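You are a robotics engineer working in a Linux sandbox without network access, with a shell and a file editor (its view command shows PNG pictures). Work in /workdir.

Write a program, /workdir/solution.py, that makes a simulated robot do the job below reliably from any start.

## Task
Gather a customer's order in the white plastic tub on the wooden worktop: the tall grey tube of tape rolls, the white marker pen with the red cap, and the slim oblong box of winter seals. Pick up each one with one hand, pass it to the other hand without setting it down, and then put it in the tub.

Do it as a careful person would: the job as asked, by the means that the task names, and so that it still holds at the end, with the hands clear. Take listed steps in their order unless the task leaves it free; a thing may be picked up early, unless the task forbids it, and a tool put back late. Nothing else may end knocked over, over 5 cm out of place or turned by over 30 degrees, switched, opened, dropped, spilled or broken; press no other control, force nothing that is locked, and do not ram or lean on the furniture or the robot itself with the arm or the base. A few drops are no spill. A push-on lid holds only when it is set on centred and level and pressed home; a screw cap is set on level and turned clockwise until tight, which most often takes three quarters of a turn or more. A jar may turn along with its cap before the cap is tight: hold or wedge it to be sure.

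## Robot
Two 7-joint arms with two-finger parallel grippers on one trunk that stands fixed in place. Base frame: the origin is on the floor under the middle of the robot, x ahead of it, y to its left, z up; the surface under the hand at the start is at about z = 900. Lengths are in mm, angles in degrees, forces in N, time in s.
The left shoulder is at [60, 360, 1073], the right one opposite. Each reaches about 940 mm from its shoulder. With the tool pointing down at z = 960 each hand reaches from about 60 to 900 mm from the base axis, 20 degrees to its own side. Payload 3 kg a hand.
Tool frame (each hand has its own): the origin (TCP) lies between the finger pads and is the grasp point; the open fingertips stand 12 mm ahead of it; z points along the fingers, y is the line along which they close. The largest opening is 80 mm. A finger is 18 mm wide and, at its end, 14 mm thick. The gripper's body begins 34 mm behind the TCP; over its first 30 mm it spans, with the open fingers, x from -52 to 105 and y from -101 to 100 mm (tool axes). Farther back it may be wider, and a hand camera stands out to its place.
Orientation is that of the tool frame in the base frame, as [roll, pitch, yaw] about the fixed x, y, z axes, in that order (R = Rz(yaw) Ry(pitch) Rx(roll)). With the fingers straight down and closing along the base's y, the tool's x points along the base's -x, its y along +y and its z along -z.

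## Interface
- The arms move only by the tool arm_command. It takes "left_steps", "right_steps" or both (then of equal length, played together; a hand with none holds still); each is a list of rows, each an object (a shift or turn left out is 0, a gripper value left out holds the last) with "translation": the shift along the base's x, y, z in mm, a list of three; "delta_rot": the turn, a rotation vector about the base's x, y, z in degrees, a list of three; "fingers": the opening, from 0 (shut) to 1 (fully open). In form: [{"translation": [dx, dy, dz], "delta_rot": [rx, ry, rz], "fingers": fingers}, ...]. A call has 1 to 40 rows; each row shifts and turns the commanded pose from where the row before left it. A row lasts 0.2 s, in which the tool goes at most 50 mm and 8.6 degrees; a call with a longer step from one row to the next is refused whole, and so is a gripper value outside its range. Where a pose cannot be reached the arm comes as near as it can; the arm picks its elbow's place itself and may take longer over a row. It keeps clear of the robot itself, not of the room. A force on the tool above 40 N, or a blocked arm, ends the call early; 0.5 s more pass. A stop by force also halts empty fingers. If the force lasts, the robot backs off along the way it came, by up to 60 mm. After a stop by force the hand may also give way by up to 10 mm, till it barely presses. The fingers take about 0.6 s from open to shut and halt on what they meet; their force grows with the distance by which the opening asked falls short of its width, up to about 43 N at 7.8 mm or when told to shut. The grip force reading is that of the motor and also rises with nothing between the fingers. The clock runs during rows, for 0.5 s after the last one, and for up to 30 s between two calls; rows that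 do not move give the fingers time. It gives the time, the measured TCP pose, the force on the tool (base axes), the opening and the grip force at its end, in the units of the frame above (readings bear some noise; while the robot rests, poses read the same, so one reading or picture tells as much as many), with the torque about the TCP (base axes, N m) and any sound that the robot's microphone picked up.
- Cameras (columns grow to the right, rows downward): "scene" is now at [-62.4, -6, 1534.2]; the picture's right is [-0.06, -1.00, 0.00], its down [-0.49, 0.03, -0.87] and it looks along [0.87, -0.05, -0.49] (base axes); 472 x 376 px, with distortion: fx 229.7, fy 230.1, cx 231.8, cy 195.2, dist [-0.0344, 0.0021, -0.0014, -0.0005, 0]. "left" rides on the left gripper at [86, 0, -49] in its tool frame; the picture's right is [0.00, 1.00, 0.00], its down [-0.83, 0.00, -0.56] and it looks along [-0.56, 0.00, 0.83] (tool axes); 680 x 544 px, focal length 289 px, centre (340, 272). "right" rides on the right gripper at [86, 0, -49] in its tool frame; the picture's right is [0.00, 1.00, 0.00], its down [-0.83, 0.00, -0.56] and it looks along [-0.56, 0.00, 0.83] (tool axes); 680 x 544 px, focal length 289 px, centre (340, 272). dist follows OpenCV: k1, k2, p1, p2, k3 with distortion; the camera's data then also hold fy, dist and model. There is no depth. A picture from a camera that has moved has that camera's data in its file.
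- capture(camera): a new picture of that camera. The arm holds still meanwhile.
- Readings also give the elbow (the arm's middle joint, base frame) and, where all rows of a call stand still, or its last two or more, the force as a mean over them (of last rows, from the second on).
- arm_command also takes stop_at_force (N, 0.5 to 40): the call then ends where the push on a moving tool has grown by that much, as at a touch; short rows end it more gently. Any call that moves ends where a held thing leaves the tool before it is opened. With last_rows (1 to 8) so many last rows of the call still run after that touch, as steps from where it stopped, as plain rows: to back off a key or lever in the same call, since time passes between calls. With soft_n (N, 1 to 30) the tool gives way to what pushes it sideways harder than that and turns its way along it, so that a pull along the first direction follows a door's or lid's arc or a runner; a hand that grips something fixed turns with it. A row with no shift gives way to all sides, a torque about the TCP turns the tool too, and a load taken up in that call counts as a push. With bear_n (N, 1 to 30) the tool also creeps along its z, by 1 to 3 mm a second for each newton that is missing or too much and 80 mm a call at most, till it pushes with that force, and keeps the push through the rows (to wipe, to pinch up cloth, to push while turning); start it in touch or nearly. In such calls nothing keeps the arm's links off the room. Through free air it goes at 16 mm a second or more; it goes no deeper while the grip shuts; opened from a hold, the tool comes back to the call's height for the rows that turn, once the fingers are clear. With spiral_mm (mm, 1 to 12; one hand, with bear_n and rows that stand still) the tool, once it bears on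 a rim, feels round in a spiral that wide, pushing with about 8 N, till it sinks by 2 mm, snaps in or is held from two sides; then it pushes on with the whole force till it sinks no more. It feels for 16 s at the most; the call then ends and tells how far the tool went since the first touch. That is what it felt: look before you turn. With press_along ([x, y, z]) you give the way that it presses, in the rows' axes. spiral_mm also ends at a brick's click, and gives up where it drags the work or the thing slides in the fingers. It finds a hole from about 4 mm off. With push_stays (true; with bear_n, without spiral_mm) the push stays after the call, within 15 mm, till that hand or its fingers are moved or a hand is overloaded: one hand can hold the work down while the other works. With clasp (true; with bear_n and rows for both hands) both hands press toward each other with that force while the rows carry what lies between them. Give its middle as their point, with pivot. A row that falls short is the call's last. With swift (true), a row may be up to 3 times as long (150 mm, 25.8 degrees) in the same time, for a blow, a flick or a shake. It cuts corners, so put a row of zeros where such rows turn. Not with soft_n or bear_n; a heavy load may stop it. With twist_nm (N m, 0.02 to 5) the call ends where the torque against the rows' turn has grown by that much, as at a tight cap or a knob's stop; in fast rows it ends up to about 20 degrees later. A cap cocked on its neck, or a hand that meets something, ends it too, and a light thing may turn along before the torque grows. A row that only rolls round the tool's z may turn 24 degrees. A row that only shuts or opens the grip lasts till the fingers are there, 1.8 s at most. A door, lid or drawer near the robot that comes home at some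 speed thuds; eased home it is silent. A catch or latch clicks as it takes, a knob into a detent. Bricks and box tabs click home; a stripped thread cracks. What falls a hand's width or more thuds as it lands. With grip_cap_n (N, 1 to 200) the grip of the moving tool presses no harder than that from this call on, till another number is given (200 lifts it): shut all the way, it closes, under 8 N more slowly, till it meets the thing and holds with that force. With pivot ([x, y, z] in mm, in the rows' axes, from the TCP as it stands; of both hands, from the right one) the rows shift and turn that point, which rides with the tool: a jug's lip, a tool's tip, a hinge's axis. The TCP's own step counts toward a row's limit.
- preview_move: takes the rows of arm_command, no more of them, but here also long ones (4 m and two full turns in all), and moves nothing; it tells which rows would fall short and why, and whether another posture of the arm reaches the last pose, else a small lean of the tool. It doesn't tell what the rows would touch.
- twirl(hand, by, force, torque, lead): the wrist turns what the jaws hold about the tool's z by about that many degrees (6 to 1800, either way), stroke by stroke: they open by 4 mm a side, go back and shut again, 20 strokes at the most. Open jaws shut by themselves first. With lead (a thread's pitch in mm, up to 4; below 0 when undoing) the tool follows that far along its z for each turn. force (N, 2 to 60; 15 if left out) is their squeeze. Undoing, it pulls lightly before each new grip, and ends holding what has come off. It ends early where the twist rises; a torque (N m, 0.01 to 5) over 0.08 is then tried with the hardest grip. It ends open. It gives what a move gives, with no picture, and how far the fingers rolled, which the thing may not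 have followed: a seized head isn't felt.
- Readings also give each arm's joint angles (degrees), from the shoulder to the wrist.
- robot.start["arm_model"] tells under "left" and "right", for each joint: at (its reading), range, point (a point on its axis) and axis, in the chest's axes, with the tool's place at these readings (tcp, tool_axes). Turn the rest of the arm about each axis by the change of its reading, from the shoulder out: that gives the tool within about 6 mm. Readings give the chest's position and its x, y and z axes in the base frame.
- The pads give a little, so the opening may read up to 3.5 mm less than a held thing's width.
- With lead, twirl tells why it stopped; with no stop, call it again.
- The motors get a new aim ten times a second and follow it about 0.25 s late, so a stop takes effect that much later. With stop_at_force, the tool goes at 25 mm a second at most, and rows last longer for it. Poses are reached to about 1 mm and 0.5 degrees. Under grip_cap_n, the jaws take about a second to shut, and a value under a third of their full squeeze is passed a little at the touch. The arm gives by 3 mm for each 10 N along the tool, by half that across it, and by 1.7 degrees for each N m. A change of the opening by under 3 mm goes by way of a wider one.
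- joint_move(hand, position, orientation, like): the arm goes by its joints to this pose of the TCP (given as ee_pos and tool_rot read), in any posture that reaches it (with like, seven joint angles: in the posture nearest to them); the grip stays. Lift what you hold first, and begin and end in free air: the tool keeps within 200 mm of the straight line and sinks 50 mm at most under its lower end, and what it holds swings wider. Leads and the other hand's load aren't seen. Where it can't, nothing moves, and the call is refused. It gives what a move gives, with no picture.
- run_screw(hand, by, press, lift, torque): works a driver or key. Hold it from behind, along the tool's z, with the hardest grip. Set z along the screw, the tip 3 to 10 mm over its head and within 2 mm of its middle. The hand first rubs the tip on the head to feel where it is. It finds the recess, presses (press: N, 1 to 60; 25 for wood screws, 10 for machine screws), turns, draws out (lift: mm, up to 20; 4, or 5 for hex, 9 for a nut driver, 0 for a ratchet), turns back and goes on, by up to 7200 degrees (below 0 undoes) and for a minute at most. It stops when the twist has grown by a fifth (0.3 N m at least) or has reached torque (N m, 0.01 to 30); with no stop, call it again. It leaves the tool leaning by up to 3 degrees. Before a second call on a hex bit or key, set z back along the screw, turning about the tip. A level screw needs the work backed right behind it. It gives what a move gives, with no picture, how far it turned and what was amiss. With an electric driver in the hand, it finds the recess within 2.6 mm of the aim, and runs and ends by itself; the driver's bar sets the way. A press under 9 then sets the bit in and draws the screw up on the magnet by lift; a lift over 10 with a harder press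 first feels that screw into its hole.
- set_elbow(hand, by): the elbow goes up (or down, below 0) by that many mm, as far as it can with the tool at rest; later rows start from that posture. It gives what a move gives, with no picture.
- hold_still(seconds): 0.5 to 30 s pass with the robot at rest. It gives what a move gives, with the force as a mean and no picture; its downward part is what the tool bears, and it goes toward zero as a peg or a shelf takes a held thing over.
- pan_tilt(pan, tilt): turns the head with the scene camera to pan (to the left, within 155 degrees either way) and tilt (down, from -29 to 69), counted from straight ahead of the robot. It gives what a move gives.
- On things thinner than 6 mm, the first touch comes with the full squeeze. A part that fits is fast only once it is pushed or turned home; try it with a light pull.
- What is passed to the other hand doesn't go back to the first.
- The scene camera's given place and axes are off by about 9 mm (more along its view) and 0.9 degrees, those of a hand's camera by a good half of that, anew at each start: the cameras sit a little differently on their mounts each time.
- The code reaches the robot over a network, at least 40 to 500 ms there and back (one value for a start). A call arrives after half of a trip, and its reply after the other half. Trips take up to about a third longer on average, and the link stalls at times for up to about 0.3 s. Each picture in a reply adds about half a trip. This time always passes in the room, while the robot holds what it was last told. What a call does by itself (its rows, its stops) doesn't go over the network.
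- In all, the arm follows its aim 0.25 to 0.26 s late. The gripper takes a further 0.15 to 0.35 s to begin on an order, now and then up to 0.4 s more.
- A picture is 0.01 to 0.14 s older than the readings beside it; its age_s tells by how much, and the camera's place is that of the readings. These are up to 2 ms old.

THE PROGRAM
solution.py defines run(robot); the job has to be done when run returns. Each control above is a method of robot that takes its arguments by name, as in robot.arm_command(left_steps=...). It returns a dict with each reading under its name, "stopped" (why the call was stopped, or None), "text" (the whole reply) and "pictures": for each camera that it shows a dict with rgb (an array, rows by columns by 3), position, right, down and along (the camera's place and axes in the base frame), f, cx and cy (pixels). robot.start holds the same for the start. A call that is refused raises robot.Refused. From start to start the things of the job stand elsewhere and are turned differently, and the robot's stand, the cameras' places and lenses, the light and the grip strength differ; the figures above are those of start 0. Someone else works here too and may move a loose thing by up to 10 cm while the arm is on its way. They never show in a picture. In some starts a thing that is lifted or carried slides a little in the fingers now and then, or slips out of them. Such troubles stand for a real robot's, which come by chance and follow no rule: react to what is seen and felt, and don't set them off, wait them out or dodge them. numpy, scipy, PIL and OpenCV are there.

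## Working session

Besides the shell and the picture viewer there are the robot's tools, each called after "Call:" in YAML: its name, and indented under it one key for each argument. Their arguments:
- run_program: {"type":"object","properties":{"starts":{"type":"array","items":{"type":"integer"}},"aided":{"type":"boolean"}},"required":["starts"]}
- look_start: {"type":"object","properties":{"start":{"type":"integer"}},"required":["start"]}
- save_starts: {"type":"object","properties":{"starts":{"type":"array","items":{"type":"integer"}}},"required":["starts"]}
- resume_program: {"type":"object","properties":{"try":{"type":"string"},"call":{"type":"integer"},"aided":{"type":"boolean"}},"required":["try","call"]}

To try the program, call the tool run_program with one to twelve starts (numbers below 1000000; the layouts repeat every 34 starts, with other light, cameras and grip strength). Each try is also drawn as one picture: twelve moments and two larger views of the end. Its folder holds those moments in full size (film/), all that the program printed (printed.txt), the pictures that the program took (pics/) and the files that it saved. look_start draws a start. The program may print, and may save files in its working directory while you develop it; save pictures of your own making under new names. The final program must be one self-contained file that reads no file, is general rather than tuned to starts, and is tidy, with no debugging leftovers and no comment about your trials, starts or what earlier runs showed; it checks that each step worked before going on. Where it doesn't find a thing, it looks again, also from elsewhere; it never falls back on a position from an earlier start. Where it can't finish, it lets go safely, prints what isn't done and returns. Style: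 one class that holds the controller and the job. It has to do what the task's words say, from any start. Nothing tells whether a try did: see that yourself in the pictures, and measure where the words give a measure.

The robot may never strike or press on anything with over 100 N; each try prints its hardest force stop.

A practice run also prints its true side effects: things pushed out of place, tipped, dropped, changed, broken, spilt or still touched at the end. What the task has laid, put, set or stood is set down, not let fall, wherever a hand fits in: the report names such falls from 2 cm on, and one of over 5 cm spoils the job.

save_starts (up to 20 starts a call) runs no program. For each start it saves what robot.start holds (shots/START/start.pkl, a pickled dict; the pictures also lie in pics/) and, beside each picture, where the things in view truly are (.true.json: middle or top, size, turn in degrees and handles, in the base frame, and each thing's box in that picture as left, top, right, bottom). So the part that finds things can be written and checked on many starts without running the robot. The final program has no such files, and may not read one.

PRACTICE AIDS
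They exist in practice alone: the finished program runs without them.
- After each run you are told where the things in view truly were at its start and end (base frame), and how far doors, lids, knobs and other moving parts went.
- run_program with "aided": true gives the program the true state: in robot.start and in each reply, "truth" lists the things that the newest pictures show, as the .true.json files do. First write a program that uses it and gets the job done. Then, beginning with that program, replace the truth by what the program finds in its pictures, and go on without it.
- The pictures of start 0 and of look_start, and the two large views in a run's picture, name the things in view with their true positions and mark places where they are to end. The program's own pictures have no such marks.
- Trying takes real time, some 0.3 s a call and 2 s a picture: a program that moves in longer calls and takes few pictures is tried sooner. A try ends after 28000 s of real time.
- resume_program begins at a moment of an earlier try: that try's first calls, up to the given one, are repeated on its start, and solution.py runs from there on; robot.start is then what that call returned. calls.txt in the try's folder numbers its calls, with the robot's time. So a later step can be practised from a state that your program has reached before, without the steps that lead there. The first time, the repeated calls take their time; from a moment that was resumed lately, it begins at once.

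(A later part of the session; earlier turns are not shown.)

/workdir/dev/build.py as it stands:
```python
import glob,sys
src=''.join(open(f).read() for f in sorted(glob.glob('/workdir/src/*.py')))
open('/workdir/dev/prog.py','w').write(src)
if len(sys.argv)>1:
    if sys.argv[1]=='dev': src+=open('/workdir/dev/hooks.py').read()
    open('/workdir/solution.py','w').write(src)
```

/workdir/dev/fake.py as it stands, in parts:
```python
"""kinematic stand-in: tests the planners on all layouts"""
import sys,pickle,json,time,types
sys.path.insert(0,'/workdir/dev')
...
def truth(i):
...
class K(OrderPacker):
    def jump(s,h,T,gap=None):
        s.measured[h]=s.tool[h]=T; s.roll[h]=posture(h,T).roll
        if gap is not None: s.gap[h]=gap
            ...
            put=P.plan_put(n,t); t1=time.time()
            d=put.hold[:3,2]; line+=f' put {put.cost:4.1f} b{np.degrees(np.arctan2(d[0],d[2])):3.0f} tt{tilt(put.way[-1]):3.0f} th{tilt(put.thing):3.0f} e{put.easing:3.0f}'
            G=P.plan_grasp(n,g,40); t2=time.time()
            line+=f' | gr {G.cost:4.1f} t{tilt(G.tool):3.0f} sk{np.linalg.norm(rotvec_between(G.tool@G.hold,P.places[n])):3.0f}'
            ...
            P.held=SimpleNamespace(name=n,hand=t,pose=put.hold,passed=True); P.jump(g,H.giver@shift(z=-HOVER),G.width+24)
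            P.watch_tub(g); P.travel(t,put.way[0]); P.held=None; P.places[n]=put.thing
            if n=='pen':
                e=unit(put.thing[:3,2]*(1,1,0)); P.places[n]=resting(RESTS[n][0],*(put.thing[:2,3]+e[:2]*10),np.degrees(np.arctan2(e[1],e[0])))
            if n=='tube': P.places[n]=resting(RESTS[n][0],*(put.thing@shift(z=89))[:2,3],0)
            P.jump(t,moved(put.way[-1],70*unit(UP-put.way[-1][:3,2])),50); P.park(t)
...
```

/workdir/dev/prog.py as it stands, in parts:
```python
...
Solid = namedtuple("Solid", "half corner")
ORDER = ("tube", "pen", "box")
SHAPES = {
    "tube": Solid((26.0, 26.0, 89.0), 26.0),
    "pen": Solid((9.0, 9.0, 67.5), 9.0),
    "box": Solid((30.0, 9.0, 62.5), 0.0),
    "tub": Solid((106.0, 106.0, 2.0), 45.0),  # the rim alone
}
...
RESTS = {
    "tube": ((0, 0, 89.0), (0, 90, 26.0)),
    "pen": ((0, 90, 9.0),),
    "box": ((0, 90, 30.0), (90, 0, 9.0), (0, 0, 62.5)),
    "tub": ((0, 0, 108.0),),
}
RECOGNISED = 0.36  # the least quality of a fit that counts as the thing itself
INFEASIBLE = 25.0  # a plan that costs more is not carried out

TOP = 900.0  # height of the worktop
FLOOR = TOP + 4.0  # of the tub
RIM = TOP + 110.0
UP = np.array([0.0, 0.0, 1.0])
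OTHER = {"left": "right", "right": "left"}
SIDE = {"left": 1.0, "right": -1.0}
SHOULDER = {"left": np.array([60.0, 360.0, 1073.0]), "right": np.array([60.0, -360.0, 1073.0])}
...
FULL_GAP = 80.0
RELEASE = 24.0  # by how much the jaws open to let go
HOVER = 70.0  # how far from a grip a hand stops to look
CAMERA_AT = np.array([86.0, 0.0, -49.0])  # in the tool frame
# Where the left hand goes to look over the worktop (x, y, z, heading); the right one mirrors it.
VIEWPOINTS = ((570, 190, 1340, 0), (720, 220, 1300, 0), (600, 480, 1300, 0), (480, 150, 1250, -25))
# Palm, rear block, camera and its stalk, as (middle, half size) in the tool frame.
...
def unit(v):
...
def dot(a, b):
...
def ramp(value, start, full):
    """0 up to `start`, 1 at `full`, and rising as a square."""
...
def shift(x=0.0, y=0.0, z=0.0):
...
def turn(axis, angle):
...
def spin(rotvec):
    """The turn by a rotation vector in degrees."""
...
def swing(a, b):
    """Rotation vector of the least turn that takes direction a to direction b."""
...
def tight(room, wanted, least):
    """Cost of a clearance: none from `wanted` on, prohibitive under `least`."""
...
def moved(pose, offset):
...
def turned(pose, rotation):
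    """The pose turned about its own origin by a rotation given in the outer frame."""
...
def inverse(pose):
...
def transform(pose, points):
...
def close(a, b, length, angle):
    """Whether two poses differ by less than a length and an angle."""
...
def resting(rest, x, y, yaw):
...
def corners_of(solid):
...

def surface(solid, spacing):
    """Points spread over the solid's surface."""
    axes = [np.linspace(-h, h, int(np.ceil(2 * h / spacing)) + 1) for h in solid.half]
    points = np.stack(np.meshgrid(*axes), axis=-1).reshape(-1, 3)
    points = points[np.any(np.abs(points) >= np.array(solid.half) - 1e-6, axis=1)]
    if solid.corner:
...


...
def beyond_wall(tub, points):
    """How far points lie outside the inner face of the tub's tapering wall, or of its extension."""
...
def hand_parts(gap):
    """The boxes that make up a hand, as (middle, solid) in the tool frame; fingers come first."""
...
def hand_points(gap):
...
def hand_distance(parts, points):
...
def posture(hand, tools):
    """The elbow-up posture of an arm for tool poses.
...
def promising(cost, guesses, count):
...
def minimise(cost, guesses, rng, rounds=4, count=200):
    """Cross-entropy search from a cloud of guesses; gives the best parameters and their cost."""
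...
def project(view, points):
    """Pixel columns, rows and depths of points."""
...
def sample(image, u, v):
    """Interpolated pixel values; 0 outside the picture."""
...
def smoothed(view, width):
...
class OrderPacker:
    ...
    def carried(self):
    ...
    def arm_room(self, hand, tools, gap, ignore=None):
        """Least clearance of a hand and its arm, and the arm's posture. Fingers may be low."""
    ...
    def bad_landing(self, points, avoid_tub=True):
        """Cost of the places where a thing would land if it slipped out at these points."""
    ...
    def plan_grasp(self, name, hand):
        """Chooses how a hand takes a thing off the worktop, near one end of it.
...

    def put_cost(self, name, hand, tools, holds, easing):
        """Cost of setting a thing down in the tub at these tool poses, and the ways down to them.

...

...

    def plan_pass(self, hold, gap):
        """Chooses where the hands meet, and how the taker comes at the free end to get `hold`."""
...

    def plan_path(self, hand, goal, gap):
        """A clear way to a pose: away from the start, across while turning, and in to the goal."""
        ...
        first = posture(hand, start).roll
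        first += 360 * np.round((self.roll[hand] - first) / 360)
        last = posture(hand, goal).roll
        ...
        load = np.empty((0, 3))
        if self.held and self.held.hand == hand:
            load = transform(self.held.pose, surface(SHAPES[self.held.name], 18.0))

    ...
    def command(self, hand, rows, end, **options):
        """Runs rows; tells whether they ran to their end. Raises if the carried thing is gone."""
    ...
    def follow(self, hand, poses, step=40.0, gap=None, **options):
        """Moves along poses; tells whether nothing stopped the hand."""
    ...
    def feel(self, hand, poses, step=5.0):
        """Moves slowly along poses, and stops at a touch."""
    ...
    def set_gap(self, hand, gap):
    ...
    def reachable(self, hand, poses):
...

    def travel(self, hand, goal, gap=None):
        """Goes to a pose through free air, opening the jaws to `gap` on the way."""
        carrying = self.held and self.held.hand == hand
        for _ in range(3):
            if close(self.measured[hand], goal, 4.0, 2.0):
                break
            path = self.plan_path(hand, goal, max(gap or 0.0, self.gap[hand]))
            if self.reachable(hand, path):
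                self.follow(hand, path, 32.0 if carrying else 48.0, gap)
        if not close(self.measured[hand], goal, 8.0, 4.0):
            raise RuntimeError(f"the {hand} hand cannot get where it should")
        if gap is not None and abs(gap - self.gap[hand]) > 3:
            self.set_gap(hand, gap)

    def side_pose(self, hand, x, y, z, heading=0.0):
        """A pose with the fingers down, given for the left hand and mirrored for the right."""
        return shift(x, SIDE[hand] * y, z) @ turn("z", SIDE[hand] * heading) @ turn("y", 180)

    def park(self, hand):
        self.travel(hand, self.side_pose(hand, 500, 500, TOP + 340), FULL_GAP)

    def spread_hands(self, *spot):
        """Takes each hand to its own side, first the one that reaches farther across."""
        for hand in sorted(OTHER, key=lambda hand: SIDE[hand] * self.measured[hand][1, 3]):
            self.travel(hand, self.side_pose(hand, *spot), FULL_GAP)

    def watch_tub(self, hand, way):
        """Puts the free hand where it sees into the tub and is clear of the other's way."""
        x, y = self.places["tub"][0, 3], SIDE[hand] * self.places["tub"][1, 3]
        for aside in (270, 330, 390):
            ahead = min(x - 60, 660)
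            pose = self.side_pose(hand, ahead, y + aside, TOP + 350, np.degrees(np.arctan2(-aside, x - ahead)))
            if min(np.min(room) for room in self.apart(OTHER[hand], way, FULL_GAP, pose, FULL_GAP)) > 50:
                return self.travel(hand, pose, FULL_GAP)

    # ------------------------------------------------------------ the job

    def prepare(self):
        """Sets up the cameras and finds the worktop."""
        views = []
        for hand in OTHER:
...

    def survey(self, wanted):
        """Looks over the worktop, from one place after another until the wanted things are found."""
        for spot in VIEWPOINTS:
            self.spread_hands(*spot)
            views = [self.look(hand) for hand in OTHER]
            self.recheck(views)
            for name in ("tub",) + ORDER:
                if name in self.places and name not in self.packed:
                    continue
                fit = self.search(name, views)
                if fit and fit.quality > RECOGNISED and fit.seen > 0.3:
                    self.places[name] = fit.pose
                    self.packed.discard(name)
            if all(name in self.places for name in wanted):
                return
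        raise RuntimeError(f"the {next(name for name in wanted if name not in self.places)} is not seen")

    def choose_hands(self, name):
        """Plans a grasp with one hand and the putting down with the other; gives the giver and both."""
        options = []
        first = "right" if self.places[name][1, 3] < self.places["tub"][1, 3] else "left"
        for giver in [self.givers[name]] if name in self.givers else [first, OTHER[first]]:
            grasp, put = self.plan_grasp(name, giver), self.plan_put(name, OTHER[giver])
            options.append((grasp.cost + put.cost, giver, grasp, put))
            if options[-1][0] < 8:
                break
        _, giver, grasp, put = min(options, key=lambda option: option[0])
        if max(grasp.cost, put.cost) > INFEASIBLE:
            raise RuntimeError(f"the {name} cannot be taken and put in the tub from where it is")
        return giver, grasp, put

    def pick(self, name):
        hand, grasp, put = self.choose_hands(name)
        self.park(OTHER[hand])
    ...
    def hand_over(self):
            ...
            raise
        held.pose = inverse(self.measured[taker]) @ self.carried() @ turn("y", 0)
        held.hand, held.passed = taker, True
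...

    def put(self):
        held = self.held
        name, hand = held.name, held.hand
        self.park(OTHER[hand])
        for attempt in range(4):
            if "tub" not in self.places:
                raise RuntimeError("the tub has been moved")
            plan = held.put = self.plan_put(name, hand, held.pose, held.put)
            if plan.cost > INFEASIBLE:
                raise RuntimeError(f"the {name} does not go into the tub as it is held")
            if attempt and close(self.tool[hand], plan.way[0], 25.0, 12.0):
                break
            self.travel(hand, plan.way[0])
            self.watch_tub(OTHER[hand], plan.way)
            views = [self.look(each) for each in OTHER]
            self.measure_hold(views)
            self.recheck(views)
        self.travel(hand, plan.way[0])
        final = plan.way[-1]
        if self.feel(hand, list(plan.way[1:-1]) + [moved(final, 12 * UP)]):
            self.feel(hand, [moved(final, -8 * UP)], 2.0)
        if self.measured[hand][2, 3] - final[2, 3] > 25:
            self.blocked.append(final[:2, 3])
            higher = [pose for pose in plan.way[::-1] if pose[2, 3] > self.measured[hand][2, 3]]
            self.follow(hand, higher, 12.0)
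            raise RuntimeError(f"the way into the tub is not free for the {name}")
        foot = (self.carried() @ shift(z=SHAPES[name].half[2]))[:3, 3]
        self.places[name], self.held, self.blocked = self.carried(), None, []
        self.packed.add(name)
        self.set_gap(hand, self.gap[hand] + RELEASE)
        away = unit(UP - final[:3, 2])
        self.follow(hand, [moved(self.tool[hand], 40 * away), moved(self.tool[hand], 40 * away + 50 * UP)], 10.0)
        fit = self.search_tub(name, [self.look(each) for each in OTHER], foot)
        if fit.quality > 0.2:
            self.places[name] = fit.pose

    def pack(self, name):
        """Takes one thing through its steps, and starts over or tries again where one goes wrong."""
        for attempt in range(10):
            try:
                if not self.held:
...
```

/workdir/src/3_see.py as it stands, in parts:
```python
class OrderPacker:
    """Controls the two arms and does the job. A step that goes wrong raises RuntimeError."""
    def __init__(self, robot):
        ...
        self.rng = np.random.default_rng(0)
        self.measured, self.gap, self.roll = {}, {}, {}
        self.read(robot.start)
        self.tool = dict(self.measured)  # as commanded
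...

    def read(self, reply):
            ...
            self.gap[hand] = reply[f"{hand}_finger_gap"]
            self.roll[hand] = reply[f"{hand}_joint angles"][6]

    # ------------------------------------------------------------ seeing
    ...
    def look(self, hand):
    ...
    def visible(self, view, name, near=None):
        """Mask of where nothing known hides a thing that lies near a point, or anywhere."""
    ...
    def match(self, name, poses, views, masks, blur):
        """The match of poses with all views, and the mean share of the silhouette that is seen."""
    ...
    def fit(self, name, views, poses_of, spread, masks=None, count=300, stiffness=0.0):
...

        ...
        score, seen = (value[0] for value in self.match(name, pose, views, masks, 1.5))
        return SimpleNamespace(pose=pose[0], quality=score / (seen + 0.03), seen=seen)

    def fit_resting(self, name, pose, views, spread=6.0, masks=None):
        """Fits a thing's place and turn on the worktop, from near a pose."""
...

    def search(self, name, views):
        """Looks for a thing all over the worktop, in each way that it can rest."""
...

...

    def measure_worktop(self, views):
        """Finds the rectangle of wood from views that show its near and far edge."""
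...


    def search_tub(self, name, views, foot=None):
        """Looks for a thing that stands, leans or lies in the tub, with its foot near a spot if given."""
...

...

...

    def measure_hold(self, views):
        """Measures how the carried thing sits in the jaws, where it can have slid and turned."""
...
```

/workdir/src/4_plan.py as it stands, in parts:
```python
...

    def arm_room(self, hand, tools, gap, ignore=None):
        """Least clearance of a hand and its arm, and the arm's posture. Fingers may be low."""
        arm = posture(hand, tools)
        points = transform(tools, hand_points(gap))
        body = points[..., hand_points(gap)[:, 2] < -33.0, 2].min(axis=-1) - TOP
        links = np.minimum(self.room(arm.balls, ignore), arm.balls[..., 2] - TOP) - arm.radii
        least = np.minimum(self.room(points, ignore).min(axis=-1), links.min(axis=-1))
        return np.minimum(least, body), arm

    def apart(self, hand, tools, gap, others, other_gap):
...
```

```bash
cd /workdir && python3 - <<'EOF'
p='src/3_see.py'; s=open(p).read()
s=s.replace('''        self.measured, self.gap, self.roll = {}, {}, {}
''','''        self.measured, self.gap, self.joints, self.elbow, self.force = {}, {}, {}, {}, {}
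''')
s=s.replace('''            self.roll[hand] = reply[f"{hand}_joint angles"][6]
''','''            self.joints[hand] = reply[f"{hand}_joint angles"]
            self.elbow[hand] = np.array(reply[f"{hand}_elbow"])
            self.force[hand] = np.array(reply[f"{hand}_ft_force"])

    def carries(self, hand):
        return self.held is not None and self.held.hand == hand
''')
s=s.replace('''        return SimpleNamespace(pose=pose[0], quality=score / (seen + 0.03), seen=seen)
''','''        return SimpleNamespace(pose=pose[0], quality=score / (seen + 0.03), seen=seen,
                               merit=score + 0.25 * (1 - seen))
''')
old=s[s.index("    def search(self"):s.index("    def measure_worktop")]
new='''    def search(self, name, views, around=None):
        """Looks for a thing all over the worktop in each way that it can rest, or around a pose."""
        masks = [self.visible(view, name) for view in views]
        (low, high), solid, rests = self.worktop, SHAPES[name], RESTS[name]
        step, from_wall = (10.0, 100.0) if name == "tub" else (5.0, 20.0)
        spots = np.mgrid[low[0]:high[0] - from_wall:step, low[1]:high[1]:step].reshape(2, -1).T
        if around is not None:
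            spots = spots[np.linalg.norm(spots - around[:2, 3], axis=1) < 120]
            rests = [rest for rest in rests if abs(TOP + rest[2] - around[2, 3]) < 1]
        cross = 0.5 * solid.half[1] * np.array([[1, 0, 0], [-1, 0, 0], [0, 1, 0], [0, -1, 0]])
        core = surface(Solid(np.multiply(solid.half, 0.6), 0), 1e3)

        def filled(points):
            hits = seen = 0.0
            for view, mask in zip(views, masks):
                u, v, _ = project(view, points)
                weight = sample(mask, u, v)
                hits, seen = hits + weight * (sample(smoothed(view, 1), u, v)[..., 3] > 0.12), seen + weight
            return hits.sum(axis=-1) / (seen.sum(axis=-1) + 0.3)

        fits = []
        for rest in rests:
            x, y = spots[filled(np.c_[spots, np.full(len(spots), TOP + rest[2])][:, None] + cross) > 0.6].T
            if len(x) == 0:
                continue
            yaws = [0.0] if name == "tube" and rest[1] == 0 else np.arange(0, 90 if name == "tub" else 180, 11.25)
            poses = resting(rest, x[:, None], y[:, None], yaws).reshape(-1, 4, 4)
            poses = poses[np.argsort(-filled(transform(poses, core)))[:4000]]
            score, _ = self.match(name, poses, views, masks, 5.0)
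            for _ in range(2):
                pose = poses[score.argmax()]
                fits.append(self.fit_resting(name, pose, views, 4.0, masks))
                score[np.linalg.norm(poses[:, :3, 3] - pose[:3, 3], axis=1) < 40] = -1
        return max((fit for fit in fits if fit.quality > RECOGNISED and fit.seen > 0.25),
                   key=lambda fit: fit.merit, default=None)

'''
s=s.replace(old,new)
old=s[s.index("    def search_tub"):s.index("    def measure_hold")]
new='''    def search_tub(self, name, views, expected=None):
        """Looks for a thing that stands, leans or lies in the tub, first where it is expected."""
        tub, solid = self.places["tub"], SHAPES[name]
        masks = [self.visible(view, name, np.r_[tub[:2, 3], FLOOR + 20]) for view in views]

        def fit_near(pose):
            def poses_of(p):
                poses = moved(turned(pose, spin(p[:, 2:])), np.c_[p[:, :2], np.zeros(len(p))])
                return lowered(poses, solid, FLOOR)

            return self.fit(name, views, poses_of, (5, 5, 4, 4, 4), masks, stiffness=0.001)

        fits = [] if expected is None else [fit_near(expected)]
        if not fits or fits[0].quality < IN_TUB:
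            x, y, heading, lean, roll = self.rng.uniform((-80, -80, -180, -10, 0), (80, 80, 180, 115, 180), (60000, 5)).T
            lean = lean.clip(0, 90)
            poses = lowered(shift(tub[0, 3] + x, tub[1, 3] + y) @ turn("z", heading) @ turn("y", lean)
                            @ turn("z", 90 * np.round(roll / 90)), solid, FLOOR)
            points = transform(poses, surface(solid, 65.0))
            room = np.where(points[..., 2] < RIM, -beyond_wall(tub, points), 99.0).min(axis=1)
            poses = poses[(room > -4) & ((room < 8) | (lean % 90 == 0))][:8000]
            score, _ = self.match(name, poses, views, masks, 4.0)
            fits += [fit_near(pose) for pose in poses[np.argsort(-score)[:4]]]
        return max((fit for fit in fits if fit.quality > IN_TUB and fit.seen > 0.25),
                   key=lambda fit: fit.quality * min(fit.seen, 0.6), default=None)

    def recheck(self, views):
        """Measures anew what rests on the worktop in good view, and forgets what is gone."""
        for name, pose in list(self.places.items()):
            steep = [view for view in views if unit(view.pose[:3, 3] - pose[:3, 3])[2] > 0.42]
            if name in self.packed or not steep:
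                continue
            masks = [self.visible(view, name, pose[:3, 3]) for view in steep]
            if self.match(name, pose[None], steep, masks, 1.5)[1][0] * len(steep) < 0.45:
                continue
            here, elsewhere = self.fit_resting(name, pose, steep, 5.0, masks), self.search(name, steep, pose)
            fit = elsewhere if elsewhere and elsewhere.merit > here.merit + 0.06 else here
            if fit.quality > RECOGNISED:
                self.places[name] = fit.pose
            else:
                del self.places[name]

'''
s=s.replace(old,new)
open(p,'w').write(s)

p='src/1_head.py'; s=open(p).read()
s=s.replace('''INFEASIBLE = 25.0''','''IN_TUB = 0.2  # the same against the tub's pale inside
INFEASIBLE = 25.0''')
s=s.replace("((570, 190, 1340, 0), (720, 220, 1300, 0), (600, 480, 1300, 0), (480, 150, 1250, -25))","((570, 190, 1340, 0), (620, 470, 1290, -35), (490, 170, 1260, 0), (660, 170, 1240, 35))")
s=s.replace('''def surface(solid''','''def lowered(poses, solid, height):
    """The poses shifted up or down so that the solid's lowest point is at a height."""
    lowest = transform(poses, corners_of(solid))[..., 2].min(axis=-1, keepdims=True)
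    return moved(poses, (height - lowest) * UP)


def surface(solid''')
open(p,'w').write(s)

p='src/4_plan.py'; s=open(p).read()
s=s.replace("(self.roll[hand] - first)","(self.joints[hand][6] - first)").replace("if self.held and self.held.hand == hand:","if self.carries(hand):")
old=s[s.index("    def put_cost"):s.index("    def plan_pass")]
new='''    def put_cost(self, name, hand, things, holds, easing):
        """Cost of setting a thing down in the tub at these poses, and the tool's ways down to them.

        On the way down the thing leans towards the hand by up to `easing` more, to spare the reach.
        """
        solid = SHAPES[name]
        foot = things @ shift(z=solid.half[2])
        axis = unit(np.cross(foot[:, :3, 3] - SHOULDER[hand], UP))
        way = np.stack([lowered(turned(foot, spin(axis * (easing * share)[:, None])) @ shift(z=-solid.half[2]),
                                solid, FLOOR + share * (RIM + 22 - FLOOR)) for share in (1.0, 0.7, 0.35, 0.0)], axis=1)
        load = self.room(transform(way[:, 1:], surface(solid, 12.0 if name == "pen" else 18.0)), name).min(axis=-1)
        way = way @ inverse(holds)[:, None]
        tools, width = way[:, -1], 2 * solid.half[1]
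        closed, arm = self.arm_room(hand, way[:, 1:], width, name)
        away = moved(tools, 25 * unit(UP - tools[:, :3, 2]))
        opened, _ = self.arm_room(hand, np.stack([tools, away], axis=1), width + RELEASE, name)
        hover = posture(hand, way[:, 0])
        return (tight(np.minimum(closed.min(axis=1), opened.min(axis=1)), 16, 5)
                + tight(load[:, :2].min(axis=1), 11, 4) + tight(load[:, 2], 7 if name == "pen" else 11, 3)
                + hover.strain + hover.roll_strain + arm.strain[:, 0] / 2), way

    def plan_put(self, name, hand, hold=None, like=None):
        """Chooses where a thing is set down in the tub and, unless given, how the hand holds it.

        Tube and box are stood on end, the tube far off; the pen is leant into a corner.
        With `like`, an earlier plan is adjusted where that will do.
        """
        solid, tub = SHAPES[name], self.places["tub"]
        outward = unit((tub[:3, 3] - SHOULDER[hand]) * (1, 1, 0))
        bearing = np.degrees(np.arctan2(outward[1], outward[0]))
        corners, sparse = corners_of(solid), surface(solid, 45.0)
        diagonals = np.array([[1, 1], [1, -1], [-1, 1], [-1, -1]]) @ tub[:2, :2].T / np.sqrt(2)

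        def puts(p):
            x, y, lean_x, lean_y, heading, angle, depth, _ = p.T
            offset = -16 * np.sin(np.radians(angle)) * (name == "box")
            holds = turn("y", angle) @ shift(-offset, 0, solid.half[2] - depth)
            if hold is not None:
                holds = np.broadcast_to(hold, holds.shape)
            things = (shift(tub[0, 3] + x, tub[1, 3] + y) @ spin(np.c_[-lean_y, lean_x, 0 * x])
                      @ turn("z", bearing + heading) @ turn("y", 180) @ shift(z=-solid.half[2]))
            return lowered(things, solid, FLOOR), holds

        def ease(p):
            foot, lean, (angle, depth, easing) = p[:, :2], p[:, 2:4], p.T[5:]
            things, holds = puts(p)
            tools, tilt = things @ inverse(holds), np.linalg.norm(lean, axis=1)
            arm = posture(hand, tools)
            cost = arm.strain + arm.roll_strain + 0.3 * ramp(np.abs(arm.roll), 0, 150) + ramp(np.abs(easing), 0, 25)
            cost += tight(-beyond_wall(tub, (things @ shift(z=solid.half[2]))[:, :3, 3]), 14, 8) + ramp(tilt, 40, 43)
            if name == "tube":
                cost += 2 * ramp(tilt, 0, 8) + 10 * ramp(tilt, 11, 13) + 2.5 - foot @ outward[:2] / 25
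            elif name == "pen":
                at_rim = foot + (RIM - FLOOR) * np.tan(np.radians(lean))
                amiss = (ramp(np.linalg.norm(foot[:, None] - 76 * diagonals, axis=-1), 3, 14)
                         + ramp(np.linalg.norm(at_rim[:, None] - 104 * diagonals, axis=-1), 2, 9)).min(axis=1)
                cost += 8 * amiss / (amiss + 8)
            else:
                edgewise, flatwise = np.degrees(np.arcsin(np.abs(things[:, 2, :2]))).T
                cost += ramp(edgewise, 2, 16) + ramp(flatwise, 0, 4)
            for spot in self.blocked:
                cost += 3 * ramp(np.linalg.norm(tools[:, :2, 3] - spot, axis=1), 50, 15)
            if hold is None:
                cost += ramp(angle, 0, 45) + ramp(angle, 0, -25) + 10 * ramp(np.abs(angle), 58, 62)
                cost += ramp(depth, 18, 10) + ramp(depth, 18, 20) + 10 * ramp(depth, 7, 5)
            return cost

        def rough(p):
            things, holds = puts(p)
            load = self.room(transform(things, sparse), name).min(axis=1)
            body = self.room(transform(things @ inverse(holds), hand_points(20.0)[::5]), name).min(axis=1)
            return ease(p) + tight(load, 8, -2) + tight(body, 16, 2)

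        def cost(p):
            things, holds = puts(p)
            palm = hand_distance(hand_parts(FULL_GAP)[4:], transform(holds, corners)).min(axis=1)
            return ease(p) + tight(palm, 9, 4) * (hold is None) + self.put_cost(name, hand, things, holds, p[:, 7])[0]

        def plan(guesses, cost):
            best, least = minimise(cost, guesses, self.rng, rounds=9, count=100)
            things, holds = puts(best[None])
            _, way = self.put_cost(name, hand, things, holds, best[None, 7])
            return SimpleNamespace(thing=things[0], hold=holds[0], way=way[0], choice=best, cost=least)

        if like is not None:
            spread = np.array([6.0, 6, 3, 3, 5, 1, 1, 3])
            adjusted = plan(like.choice + self.rng.normal(size=(100, 8)) * spread,
                            lambda p: cost(p) + 0.05 * np.sum(((p - like.choice) / spread) ** 2, axis=1))
            if adjusted.cost < min(like.cost + 4, INFEASIBLE):
                return adjusted
        count = 24000
        guesses = self.rng.uniform((-90, -90, -6, -6, -180, -50, 8, 0), (90, 90, 6, 6, 180, 58, 19, 25), (count, 8))
        guesses[::2, 4] *= 0.3
        if name != "tube":
            along = np.radians(bearing + guesses[:, 4:5] - (0, 90))
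            guesses[:, 2:4] = 0.3 * guesses[:, 2:4] + np.cos(along) * 35 * self.rng.uniform(-1, 1, (count, 1)) ** 3
        if name == "pen":
            corner = diagonals[self.rng.integers(4, size=count // 2)]
            guesses[:count // 2, :4] = np.c_[76 * corner, 15 * corner] + self.rng.normal(size=(count // 2, 4)) * (3, 3, 1.5, 1.5)
        things, holds = puts(guesses)
        strain = np.maximum(posture(hand, things @ inverse(holds)).strain, 10) + self.rng.uniform(size=count)
        return plan(promising(rough, guesses[np.argsort(strain)[:count // 2]], 500), cost)

'''
s=s.replace(old,new)
s=s.replace('''    def plan_path(self''','''    def plan_aside(self):
        """Chooses a tool pose at which the carried thing rests on a free part of the worktop."""
        hand, hold, solid = self.held.hand, self.held.pose, SHAPES[self.held.name]
        down = turn("y", 180)
        axis = (down @ hold)[:3, 2]
        level = turned(down, spin(swing(axis, np.sign(axis[2]) * UP if abs(axis[2]) > 0.6 else unit(axis * (1, 1, 0)))))
        (near, right), (_, left) = self.worktop
        x, y, heading = self.rng.uniform((near + 90, right + 150, -180), (near + 350, left - 150, 180), (1500, 3)).T
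        things = lowered(shift(x, y) @ turn("z", heading) @ level @ hold, solid, TOP)
        tools = things @ inverse(hold)
        room, arm = self.arm_room(hand, tools, FULL_GAP)
        around = self.room(transform(things, corners_of(solid))).min(axis=1)
        return tools[np.argmin(arm.strain + arm.roll_strain + tight(room, 30, 8) + ramp(around, 140, 50)
                               + self.bad_landing(things[:, :3, 3]) + ramp(SIDE[hand] * y, 0, -200))]

    def plan_path(self''')
open(p,'w').write(s)

p='src/5_move.py'; s=open(p).read()
old=s[s.index("    def travel"):s.index("    def side_pose")]
new='''    def travel(self, hand, goal, gap=None):
        """Goes to a pose through free air; empty jaws open to `gap` on the way."""
        gap, step = (None, 32.0) if self.carries(hand) else (gap, 48.0)
        for _ in range(3):
            if close(self.measured[hand], goal, 4.0, 2.0):
                break
            path = self.plan_path(hand, goal, max(gap or 0.0, self.gap[hand]))
            if self.reachable(hand, path):
                self.follow(hand, path, step, gap)
            self.raise_elbow(hand)
        if not close(self.measured[hand], goal, 8.0, 4.0):
            raise RuntimeError(f"the {hand} hand cannot get where it should")
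        if gap is not None and abs(gap - self.gap[hand]) > 3:
            self.set_gap(hand, gap)

    def raise_elbow(self, hand):
        """Brings an elbow that has swung aside back to the top, where the plans expect it."""
        astray = posture(hand, self.measured[hand]).balls[0] - self.elbow[hand]
        if np.linalg.norm(astray) > 70 and astray[2] > 8:
            self.read(self.robot.set_elbow(hand=hand, by=float(astray[2])))

    def unwind(self, hand):
        """High up in free air, undoes a twist of the upper arm against the shoulder."""
        first, _, third, fourth, *_ = self.joints[hand]
        if abs(third) > 45 and not self.carries(hand):
            pose = self.measured[hand]
            self.read(self.robot.joint_move(
                hand=hand, position=pose[:3, 3].tolist(),
                orientation=Rotation.from_matrix(pose[:3, :3]).as_euler("xyz", True).tolist(),
                like=[0.0, 5.0, 0.0, fourth, 0.0, 90.0, float(posture(hand, pose).roll)]))
            self.tool[hand] = self.measured[hand]

    def touch_down(self, hand, goal):
        """Lowers the carried thing the last bit to a goal until it bears on what is under it."""
        self.feel(hand, [moved(goal, -8 * UP)], 2.0)
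        for _ in range(4):
            self.command(hand, [{"translation": [0, 0, -0.7]}] + 3 * [{"translation": [0, 0, 0]}],
                         moved(self.tool[hand], -0.7 * UP))
            if self.force[hand][2] > 1.5:
                break

    def let_go(self, hand):
        """Opens the jaws and draws them off the thing."""
        self.held = None
        self.set_gap(hand, self.gap[hand] + RELEASE)
        clear = moved(self.tool[hand], 40 * unit(UP - self.tool[hand][:3, 2]))
        self.follow(hand, [clear], 8.0)
        self.follow(hand, [moved(clear, 50 * unit(UP - 0.5 * clear[:3, 2]))], 25.0)

'''
s=s.replace(old,new).replace("first, _, third, fourth, *_ = self.joints[hand]","third, fourth = self.joints[hand][2:4]")
s=s.replace('''        self.travel(hand, self.side_pose(hand, 500, 500, TOP + 340), FULL_GAP)
''','''        self.travel(hand, self.side_pose(hand, 610, 520, TOP + 350), FULL_GAP)
        self.unwind(hand)
''')
open(p,'w').write(s)

p='src/6_job.py'; s=open(p).read()
old=s[s.index("    def survey"):s.index("    def choose_hands")]
new='''    def survey(self, wanted):
        """Looks over the worktop from one place after another until the wanted things are found."""
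        for spot in VIEWPOINTS:
            self.spread_hands(*spot)
            views = [self.look(hand) for hand in OTHER]
            self.recheck(views)
            for name in ("tub",) + ORDER:
                if name in self.places and name not in self.packed or self.held and self.held.name == name:
                    continue
                fit = self.search(name, views)
                if fit:
                    self.places[name] = fit.pose
                    self.packed.discard(name)
            if all(name in self.places for name in wanted):
                return
        if "tub" not in self.places:
            raise RuntimeError("the tub is not seen")
        self.look_into_tub([name for name in wanted if name not in self.places])

    def look_into_tub(self, names):
        """Looks whether things that are not on the worktop have landed in the tub."""
        hand, views = "left" if self.places["tub"][1, 3] > 0 else "right", []
        self.park(OTHER[hand])
        for side in (-1, 1):
            self.travel(hand, self.plan_view(hand, side), FULL_GAP)
            views.append(self.look(hand))
        for name in names:
            fit = self.search_tub(name, views)
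            if fit:
                self.places[name] = fit.pose
                self.packed.add(name)

'''
s=s.replace(old,new)
s=s.replace(''' @ self.carried() @ turn("y", 0)''',''' @ self.carried()''')
old=s[s.index("    def put(self)"):]
new='''    def put(self):
        held = self.held
        name, hand = held.name, held.hand
        self.park(OTHER[hand])
        for attempt in range(4):
            if "tub" not in self.places:
                self.survey(["tub"])
                self.park(OTHER[hand])
            plan = held.put = self.plan_put(name, hand, held.pose, held.put)
            if plan.cost > INFEASIBLE:
                raise RuntimeError(f"the {name} does not go into the tub as it is held")
            if attempt and close(self.tool[hand], plan.way[0], 25.0, 12.0):
                break
            self.travel(hand, plan.way[0])
            self.watch_tub(OTHER[hand], plan.way)
            views = [self.look(each) for each in OTHER]
            self.measure_hold(views)
            self.recheck(views)
        else:
            raise RuntimeError(f"the {name} does not come to rest over the tub")
        self.travel(hand, plan.way[0])
        final = plan.way[-1]
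        self.feel(hand, list(plan.way[1:-1]) + [moved(final, 10 * UP)])
        if self.measured[hand][2, 3] - final[2, 3] > 25:
            self.blocked.append(final[:2, 3])
            self.follow(hand, [pose for pose in plan.way[::-1] if pose[2, 3] > self.measured[hand][2, 3] - 5], 12.0)
            raise RuntimeError(f"the way into the tub is not free for the {name}")
        self.touch_down(hand, final)
        self.places[name], self.blocked = self.carried(), []
        self.packed.add(name)
        self.let_go(hand)
        fit = self.search_tub(name, [self.look(each) for each in OTHER], self.places[name])
        if fit:
            self.places[name] = fit.pose

    def set_aside(self):
        """Sets the carried thing down on the worktop."""
        hand = self.held.hand
        self.park(OTHER[hand])
        goal = self.plan_aside()
        self.travel(hand, moved(goal, 50 * UP))
        self.feel(hand, [moved(goal, 10 * UP)])
        self.touch_down(hand, goal)
        self.places[self.held.name] = self.carried()
        self.let_go(hand)

    def pack(self, name):
        """Takes one thing through its steps, and tries again or starts over where one goes wrong."""
        stuck = 0
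        for attempt in range(8):
            try:
                if self.held and (stuck > 2 or self.held.name != name):
                    self.set_aside()
                if not self.held:
                    if attempt or name not in self.places or "tub" not in self.places:
                        self.survey(["tub", name])
                    if name not in self.places or name in self.packed:
                        return
                    self.pick(name)
                if not self.held.passed:
                    self.hand_over()
                self.put()
                return
            except (RuntimeError, self.robot.Refused) as trouble:
                print(f"Setback with the {name}: {trouble}.")
                stuck = stuck + 1 if self.held else 0

    def do_job(self):
        self.prepare()
        for _ in range(3):
            for name in ORDER:
                if name not in self.packed:
                    self.pack(name)
            if self.held:
                self.set_aside()
            self.survey(["tub"])
            if len(self.packed) == len(ORDER):
                break
        print("Packed:", self.packed)


def run(robot):
    OrderPacker(robot).do_job()
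'''
s=s.replace(old,new)
open(p,'w').write(s)
p='src/4_plan.py'; s=open(p).read()
s=s.replace('''    def plan_path(self''','''    def plan_view(self, hand, side):
        """Chooses a tool pose whose camera looks steeply into the tub from one side."""
        middle = np.r_[self.places["tub"][:2, 3], FLOOR]
        x, y, z, heading, pitch = self.rng.uniform((-260, 0, 200, -90, -40), (60, 160, 360, 90, 20), (3000, 5)).T
        tools = shift(*(middle + np.c_[x, side * y, z]).T) @ turn("z", heading) @ turn("y", 180 + pitch)
        sight = unit(middle - transform(tools, CAMERA_AT[None])[:, 0])
        room, arm = self.arm_room(hand, tools, FULL_GAP)
        aim = dot(sight, tools[:, :3, :3] @ CAMERA_ALONG)[:, 0]
        return tools[np.argmin(arm.strain + arm.roll_strain + tight(room, 60, 25) + ramp(aim, 0.97, 0.9)
                               + ramp(sight[:, 2], -0.97, -0.85) + ramp(side * sight[:, 1], -0.25, -0.1))]

    def plan_path(self''')
open(p,'w').write(s)
p='src/1_head.py'; s=open(p).read()
s=s.replace('''CAMERA_AT = np.array([86.0, 0.0, -49.0])  # in the tool frame''','''CAMERA_AT, CAMERA_ALONG = np.array([86.0, 0.0, -49.0]), np.array([-0.56, 0.0, 0.83])  # in the tool frame''')
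open(p,'w').write(s)

p='dev/fake.py'; s=open(p).read()
s=s.replace("s.roll[h]=posture(h,T).roll","s.joints[h]=[0]*6+[posture(h,T).roll]").replace("P.plan_grasp(n,g,40)","P.plan_grasp(n,g)")
s=s.replace("P.watch_tub(g); P.travel(t,put.way[0]);","P.park(g); P.travel(t,put.way[0]); P.watch_tub(g,put.way);")
a=s.index("            if n=='pen':"); b=s.index("            if n=='tube':")
s=s[:a]+s[b:]
s=s.replace("if n=='tube': P.places[n]=resting(RESTS[n][0],*(put.thing@shift(z=89))[:2,3],0)","if n!='pen': P.places[n]=lowered(turned(put.thing,spin(swing(put.thing[:3,2],-UP))),SHAPES[n],FLOOR)")
s=s.replace("e{put.easing:3.0f}'","e{put.choice[7]:3.0f} r{np.hypot(*put.choice[:2]):3.0f} d{put.choice[6]:3.0f}'")
s=s.replace("            G=P.plan_grasp","            if os.environ.get('PUT'):\n                P.places[n]=put.thing if n=='pen' else lowered(turned(put.thing,spin(swing(put.thing[:3,2],-UP))),SHAPES[n],FLOOR); print(line,end=' | ' if n!='box' else '\\n',flush=True); continue\n            G=P.plan_grasp").replace("import sys,","import os,sys,")
open(p,'w').write(s)
EOF
python3 dev/build.py; cd dev; (PUT=1 python3 fake.py $(seq 0 16) > f1.txt 2>&1 &  PUT=1 python3 fake.py $(seq 17 33) > f2.txt 2>&1; wait); cat f1.txt f2.txt | sed 's/ put//g' | cut -c1-200; python3 -c "
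from prog import *
for v in VIEWPOINTS+((610,520,1250,0),):
    print(v,posture('left',shift(*v[:3])@turn('z',v[3])@turn('y',180)).strain)"
```

```text
0 tube  0.2 b -0 tt  1 th  1 e  3 r 64 d 17 | 0 pen   3.6 b-15 tt  3 th 12 e -0 r 77 d  9 | 0 box   0.1 b -1 tt  0 th  1 e  2 r 28 d 18
1 tube  1.1 b 25 tt 26 th  1 e  7 r 47 d 16 | 1 pen   3.4 b -7 tt  3 th  9 e  4 r 84 d  8 | 1 box   0.3 b -2 tt  0 th  2 e 10 r 48 d 16
2 tube  0.7 b 15 tt 16 th  1 e  8 r 65 d 18 | 2 pen   3.9 b -7 tt  4 th 11 e -0 r 81 d 10 | 2 box   0.1 b  4 tt  5 th  1 e  7 r 32 d 18
3 tube  0.2 b 18 tt 19 th  1 e  6 r 64 d 17 | 3 pen   3.9 b-14 tt  0 th 14 e  4 r 75 d  9 | 3 box   0.1 b  8 tt 10 th  2 e  5 r 36 d 18
4 tube  0.8 b 19 tt 20 th  1 e  7 r 55 d 16 | 4 pen   3.2 b-11 tt  0 th 10 e -1 r 81 d  8 | 4 box   0.0 b -1 tt  3 th  4 e  3 r 34 d 18
5 tube  0.3 b 17 tt 17 th  1 e  7 r 61 d 17 | 5 pen   3.7 b-16 tt  6 th 10 e  3 r 81 d 12 | 5 box   0.0 b  2 tt  2 th  1 e  1 r 31 d 18
6 tube  3.2 b 31 tt 33 th  3 e  9 r 28 d 14 | 6 pen   3.9 b -6 tt  6 th 12 e 14 r 78 d  8 | 6 box   0.7 b 16 tt 21 th  5 e 10 r 57 d 17
7 tube  0.6 b  8 tt  9 th  1 e  4 r 62 d 18 | 7 pen   3.8 b-10 tt  2 th 12 e  7 r 80 d 10 | 7 box   0.1 b -1 tt  2 th  2 e  5 r 42 d 17
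8 tube  3.6 b 27 tt 31 th  3 e 11 r 27 d 15 | 8 pen   4.4 b -6 tt  9 th 15 e  7 r 76 d  8 | 8 box   1.2 b 15 tt 23 th  9 e 16 r 51 d 15
9 tube  1.6 b 26 tt 28 th  2 e  9 r 47 d 16 | 9 pen   3.8 b-10 tt  3 th 13 e  4 r 78 d  9 | 9 box   0.1 b  6 tt 11 th  5 e  5 r 40 d 17
10 tube  0.2 b 12 tt 13 th  1 e  4 r 64 d 18 | 10 pen   3.7 b -2 tt  8 th 10 e -4 r 82 d  9 | 10 box   0.1 b  4 tt  6 th  2 e  2 r 52 d 18
11 tube  0.8 b 28 tt 30 th  2 e  7 r 65 d 15 | 11 pen   4.0 b-14 tt  2 th 13 e  7 r 79 d 10 | 11 box   0.1 b 10 tt 11 th  1 e  4 r 41 d 18
12 tube  1.7 b 26 tt 28 th  2 e 10 r 46 d 15 | 12 pen   4.1 b-14 tt  1 th 15 e  4 r 74 d  9 | 12 box   0.2 b 10 tt 15 th  4 e  5 r 49 d 18
13 tube  0.1 b -2 tt  3 th  1 e  6 r 65 d 18 | 13 pen   3.5 b-11 tt  0 th 11 e  5 r 81 d  8 | 13 box   0.0 b  3 tt  4 th  1 e  3 r 40 d 18
14 tube  0.5 b 18 tt 18 th  1 e  9 r 61 d 17 | 14 pen   3.7 b-12 tt  0 th 12 e  9 r 78 d  9 | 14 box   0.0 b  5 tt  3 th  1 e  1 r 39 d 18
15 tube  2.0 b 28 tt 31 th  3 e 11 r 59 d 15 | 15 pen   4.1 b-13 tt  1 th 14 e  5 r 77 d  8 | 15 box   0.3 b 10 tt 16 th  6 e  6 r 38 d 16
16 tube  0.4 b -1 tt  1 th  1 e  3 r 60 d 17 | 16 pen   3.5 b-10 tt  0 th 11 e -2 r 82 d  9 | 16 box   0.0 b  2 tt  3 th  1 e  4 r 42 d 17
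17 tube  0.1 b  5 tt  5 th  1 e  2 r 62 d 17 | 17 pen   3.8 b-10 tt  1 th 12 e 10 r 80 d  9 | 17 box   0.0 b  1 tt  3 th  2 e  3 r 30 d 18
18 tube  0.5 b 17 tt 18 th  1 e 10 r 64 d 17 | 18 pen   4.0 b -1 tt 10 th 11 e  6 r 80 d  9 | 18 box   0.0 b  2 tt  4 th  2 e  3 r 38 d 18
19 tube  1.5 b 26 tt 27 th  1 e 10 r 51 d 16 | 19 pen   4.0 b-11 tt  2 th 13 e  3 r 78 d 10 | 19 box   0.1 b  4 tt  8 th  4 e  6 r 55 d 18
20 tube  0.1 b  1 tt  1 th  1 e  5 r 65 d 17 | 20 pen   3.7 b-12 tt  1 th 11 e  4 r 81 d 11 | 20 box   0.0 b  4 tt  4 th  0 e  2 r 31 d 17
21 tube  0.6 b 23 tt 23 th  0 e  9 r 64 d 16 | 21 pen   3.4 b-13 tt  4 th  9 e  2 r 83 d 11 | 21 box   0.1 b  8 tt  9 th  1 e  3 r 31 d 18
22 tube  4.0 b 28 tt 31 th  3 e 10 r  5 d 15 | 22 pen   4.4 b -3 tt 10 th 13 e  8 r 77 d  9 | 22 box   3.4 b 13 tt 33 th 21 e  4 r 58 d 15
23 tube  8.8 b 41 tt 44 th  3 e 10 r 60 d 13 | 23 pen  12.5 b 42 tt 60 th 18 e 18 r 51 d 11 | 23 box  124.8 b  3 tt 35 th 32 e 21 r 90 d  9
24 tube  2.7 b 31 tt 33 th  2 e  9 r 40 d 14 | 24 pen   3.8 b -9 tt  5 th 13 e  9 r 77 d  7 | 24 box   0.7 b -0 tt  9 th  9 e 12 r 37 d 16
25 tube  0.9 b 17 tt 17 th  0 e  7 r 50 d 16 | 25 pen   3.7 b -7 tt  4 th 12 e  4 r 80 d  9 | 25 box   0.1 b  0 tt  2 th  2 e  2 r 42 d 15
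26 tube  0.6 b 11 tt 13 th  2 e  3 r 57 d 16 | 26 pen   3.4 b-14 tt  3 th 11 e  1 r 81 d 10 | 26 box   0.1 b  4 tt  3 th  1 e  6 r 43 d 16
27 tube  1.5 b 25 tt 27 th  2 e 10 r 50 d 16 | 27 pen   3.8 b -5 tt  7 th 13 e  4 r 80 d  8 | 27 box   0.1 b 11 tt 15 th  4 e  2 r 43 d 16
28 tube  2.6 b 27 tt 30 th  3 e 10 r 56 d 15 | 28 pen   4.3 b -9 tt  4 th 13 e  6 r 78 d 10 | 28 box   0.4 b 11 tt 19 th  8 e  7 r 43 d 17
29 tube  3.9 b 31 tt 34 th  2 e  9 r 14 d 14 | 29 pen   4.3 b -1 tt 11 th 12 e 11 r 80 d  9 | 29 box   2.0 b 10 tt 22 th 13 e 11 r 43 d 15
30 tube  3.3 b 31 tt 33 th  3 e  9 r 24 d 14 | 30 pen   4.0 b -9 tt  4 th 12 e  9 r 79 d  9 | 30 box   1.4 b 12 tt 20 th  8 e  7 r 48 d 14
31 tube  0.5 b  8 tt  9 th  2 e  2 r 65 d 17 | 31 pen   3.8 b-12 tt  5 th  7 e  4 r 85 d 11 | 31 box   0.0 b -1 tt  1 th  0 e  1 r 34 d 17
32 tube  4.1 b 29 tt 32 th  3 e 10 r  3 d 15 | 32 pen   5.7 b 31 tt 46 th 15 e  8 r 72 d  9 | 32 box   1.6 b 21 tt 30 th  9 e  6 r 59 d 12
33 tube  0.5 b 17 tt 19 th  1 e  9 r 61 d 16 | 33 pen   3.6 b-12 tt  0 th 12 e  5 r 79 d  9 | 33 box   0.0 b  7 tt  8 th  1 e  2 r 39 d 18
(570, 190, 1340, 0) 0.0
(620, 470, 1290, -35) 0.0
(490, 170, 1260, 0) 0.0
(660, 170, 1240, 35) 0.0
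(610, 520, 1250, 0) 0.0
```

```bash
cd /workdir && python3 - <<'EOF'
p='src/4_plan.py'; s=open(p).read()
s=s.replace('''    def arm_room(self, hand, tools, gap, ignore=None):
        """Least clearance of a hand and its arm, and the arm's posture. Fingers may be low."""
        arm = posture(hand, tools)
        points = transform(tools, hand_points(gap))
        body = points[..., hand_points(gap)[:, 2] < -33.0, 2].min(axis=-1) - TOP
        links = np.minimum(self.room(arm.balls, ignore), arm.balls[..., 2] - TOP) - arm.radii
        least = np.minimum(self.room(points, ignore).min(axis=-1), links.min(axis=-1))
        return np.minimum(least, body), arm
''','''    def arm_room(self, hand, tools, gap, ignore=None, leeway=1.0):
        """Least clearance of a hand and its arm, and the arm's posture.

        The fingers may come down to the worktop, and their clearance counts `leeway` times.
        """
        arm, local = posture(hand, tools), hand_points(gap)
        points, fingers = transform(tools, local), local[:, 2] > -33.0
        room = self.room(points, ignore)
        room = np.where(fingers, leeway * room, np.minimum(room, points[..., 2] - TOP))
        links = np.minimum(self.room(arm.balls, ignore), arm.balls[..., 2] - TOP) - arm.radii
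        return np.minimum(room.min(axis=-1), links.min(axis=-1)), arm
''')
s=s.replace("self.arm_room(hand, way[:, 1:], width, name)","self.arm_room(hand, way[:, 1:], width, name, 1.8)").replace("width + RELEASE, name)","width + RELEASE, name, 1.8)")
open(p,'w').write(s)
EOF
python3 dev/build.py; cd dev; cat > t23.py <<'EOF'
from fake import *
i=23
P=K(types.SimpleNamespace(start=pickle.load(open(f'/workdir/shots/{i}/start.pkl','rb'))))
P.worktop=(np.array([500,-650]),np.array([1095,850])); P.places=truth(i)
def show(n,h,put):
    a=posture(h,put.way)
    print(n,h,f'{put.cost:.1f}',put.choice,'tt',int(tilt(put.way[-1])),'strain',a.strain,'room',P.arm_room(h,put.way,42,n,1.8)[0],'tcp',put.way[-1][:3,3])
for k in range(3):
  for n,h in (('box','left'),('tube','left'),('pen','left'),('pen','right')):
    show(n,h,P.plan_put(n,h))
for n in ORDER:
    for h in OTHER: print(n,h,round(P.plan_grasp(n,h).cost,1))
EOF
python3 t23.py; PUT=1 python3 fake.py 0 1 22 32 | sed 's/ put//g'
```

```text
box left 3.7 [-47.8  21.5 -13.7   5.    5.8  23.8  12.2   4.6] tt 38 strain [0.8 0.7 0.8 0.9] room [107.3  76.8  43.9  19.4] tcp [ 867.5  -28.8 1022.4]
tube left 8.7 [-57.2  21.3  -2.    1.  -19.8  40.9  11.9  10.1] tt 43 strain [0.6 0.6 0.7 1. ] room [138.2 106.   69.7  36. ] tcp [ 872.9  -33.7 1071. ]
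pen left 4.0 [-72.   26.3 -12.4   5.2   2.9  17.5   8.5   7.6] tt 30 strain [0.1 0.2 0.2 0.3] room [140.7 111.5  78.1   7.5] tcp [ 836.8  -20.4 1029.1]
pen right 3.7 [-72.5  28.7 -13.6   4.1 -35.6  22.5   7.   10.8] tt 36 strain [0.  0.  0.1 0.2] room [132.5 106.8  75.6   9.4] tcp [ 833.5  -20.2 1030.3]
box left 4.4 [-51.2   8.1 -12.5  10.5 -11.7  18.9  15.2  16. ] tt 35 strain [1.2 0.8 0.6 1. ] room [97.9 75.5 44.5 16.3] tcp [ 865.1  -33.1 1019.4]
tube left 8.3 [-59.3  23.9  -4.1   2.1  -2.2  32.9  13.2   8.7] tt 37 strain [0.5 0.5 0.6 0.8] room [152.1 120.3  84.9  49.8] tcp [ 864.8  -28.  1070.4]
pen left 4.2 [-70.4  29.8 -13.9   4.6   7.   14.    8.2  10.3] tt 28 strain [0.1 0.1 0.2 0.4] room [142.7 114.4  81.    7.4] tcp [ 835.3  -18.1 1029. ]
pen right 3.7 [-74.8  29.4 -11.7   3.4 -35.1  18.1   7.7  11.7] tt 30 strain [0.  0.1 0.2 0.5] room [142.2 113.9  80.9   9.7] tcp [ 835.5  -21.1 1030.3]
box left 3.6 [-42.9  27.5 -16.3   2.1  20.9  21.1  14.1  11.9] tt 37 strain [0.6 0.5 0.6 1. ] room [99.9 74.4 43.1 15.5] tcp [ 867.5  -26.9 1020.6]
tube left 8.8 [-49.9  28.8  -2.8   2.9  21.3  40.5  11.6   8. ] tt 43 strain [0.6 0.7 0.8 1. ] room [138.5 105.2  67.3  33.3] tcp [ 878.1  -20.7 1071.8]
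pen left 3.7 [-74.6  30.7 -12.    3.5   9.2  19.5   8.4   7. ] tt 32 strain [0.1 0.1 0.2 0.3] room [141.2 112.   78.8   8.3] tcp [ 835.1  -19.6 1029.5]
pen right 3.5 [-69.3  35.7 -11.7  -0.2 -26.2  20.6   9.1   9.4] tt 32 strain [0.  0.  0.1 0.2] room [134.5 107.1  73.4   9.4] tcp [ 841.2  -22.8 1029.1]
tube left 7.4
tube right 0.0
pen left 0.1
pen right 0.0
box left 245.9
box right 0.0
0 tube  0.2 b -0 tt  1 th  1 e  3 r 64 d 17 | 0 pen   2.0 b-13 tt  1 th 13 e  3 r 77 d 10 | 0 box   0.1 b -1 tt  1 th  0 e  3 r 41 d 17
1 tube  1.1 b 25 tt 26 th  1 e  7 r 47 d 16 | 1 pen   1.8 b -6 tt  4 th 10 e  2 r 82 d  9 | 1 box   0.1 b  4 tt  6 th  2 e  5 r 45 d 16
22 tube  4.0 b 28 tt 31 th  3 e 10 r  5 d 15 | 22 pen   2.6 b -3 tt 11 th 14 e  8 r 76 d  9 | 22 box   2.4 b 14 tt 34 th 21 e  3 r 57 d 15
32 tube  4.1 b 29 tt 32 th  3 e 10 r  3 d 15 | 32 pen   2.5 b  5 tt 16 th 11 e  9 r 82 d  8 | 32 box   1.7 b 23 tt 29 th  6 e 10 r 65 d 11
```

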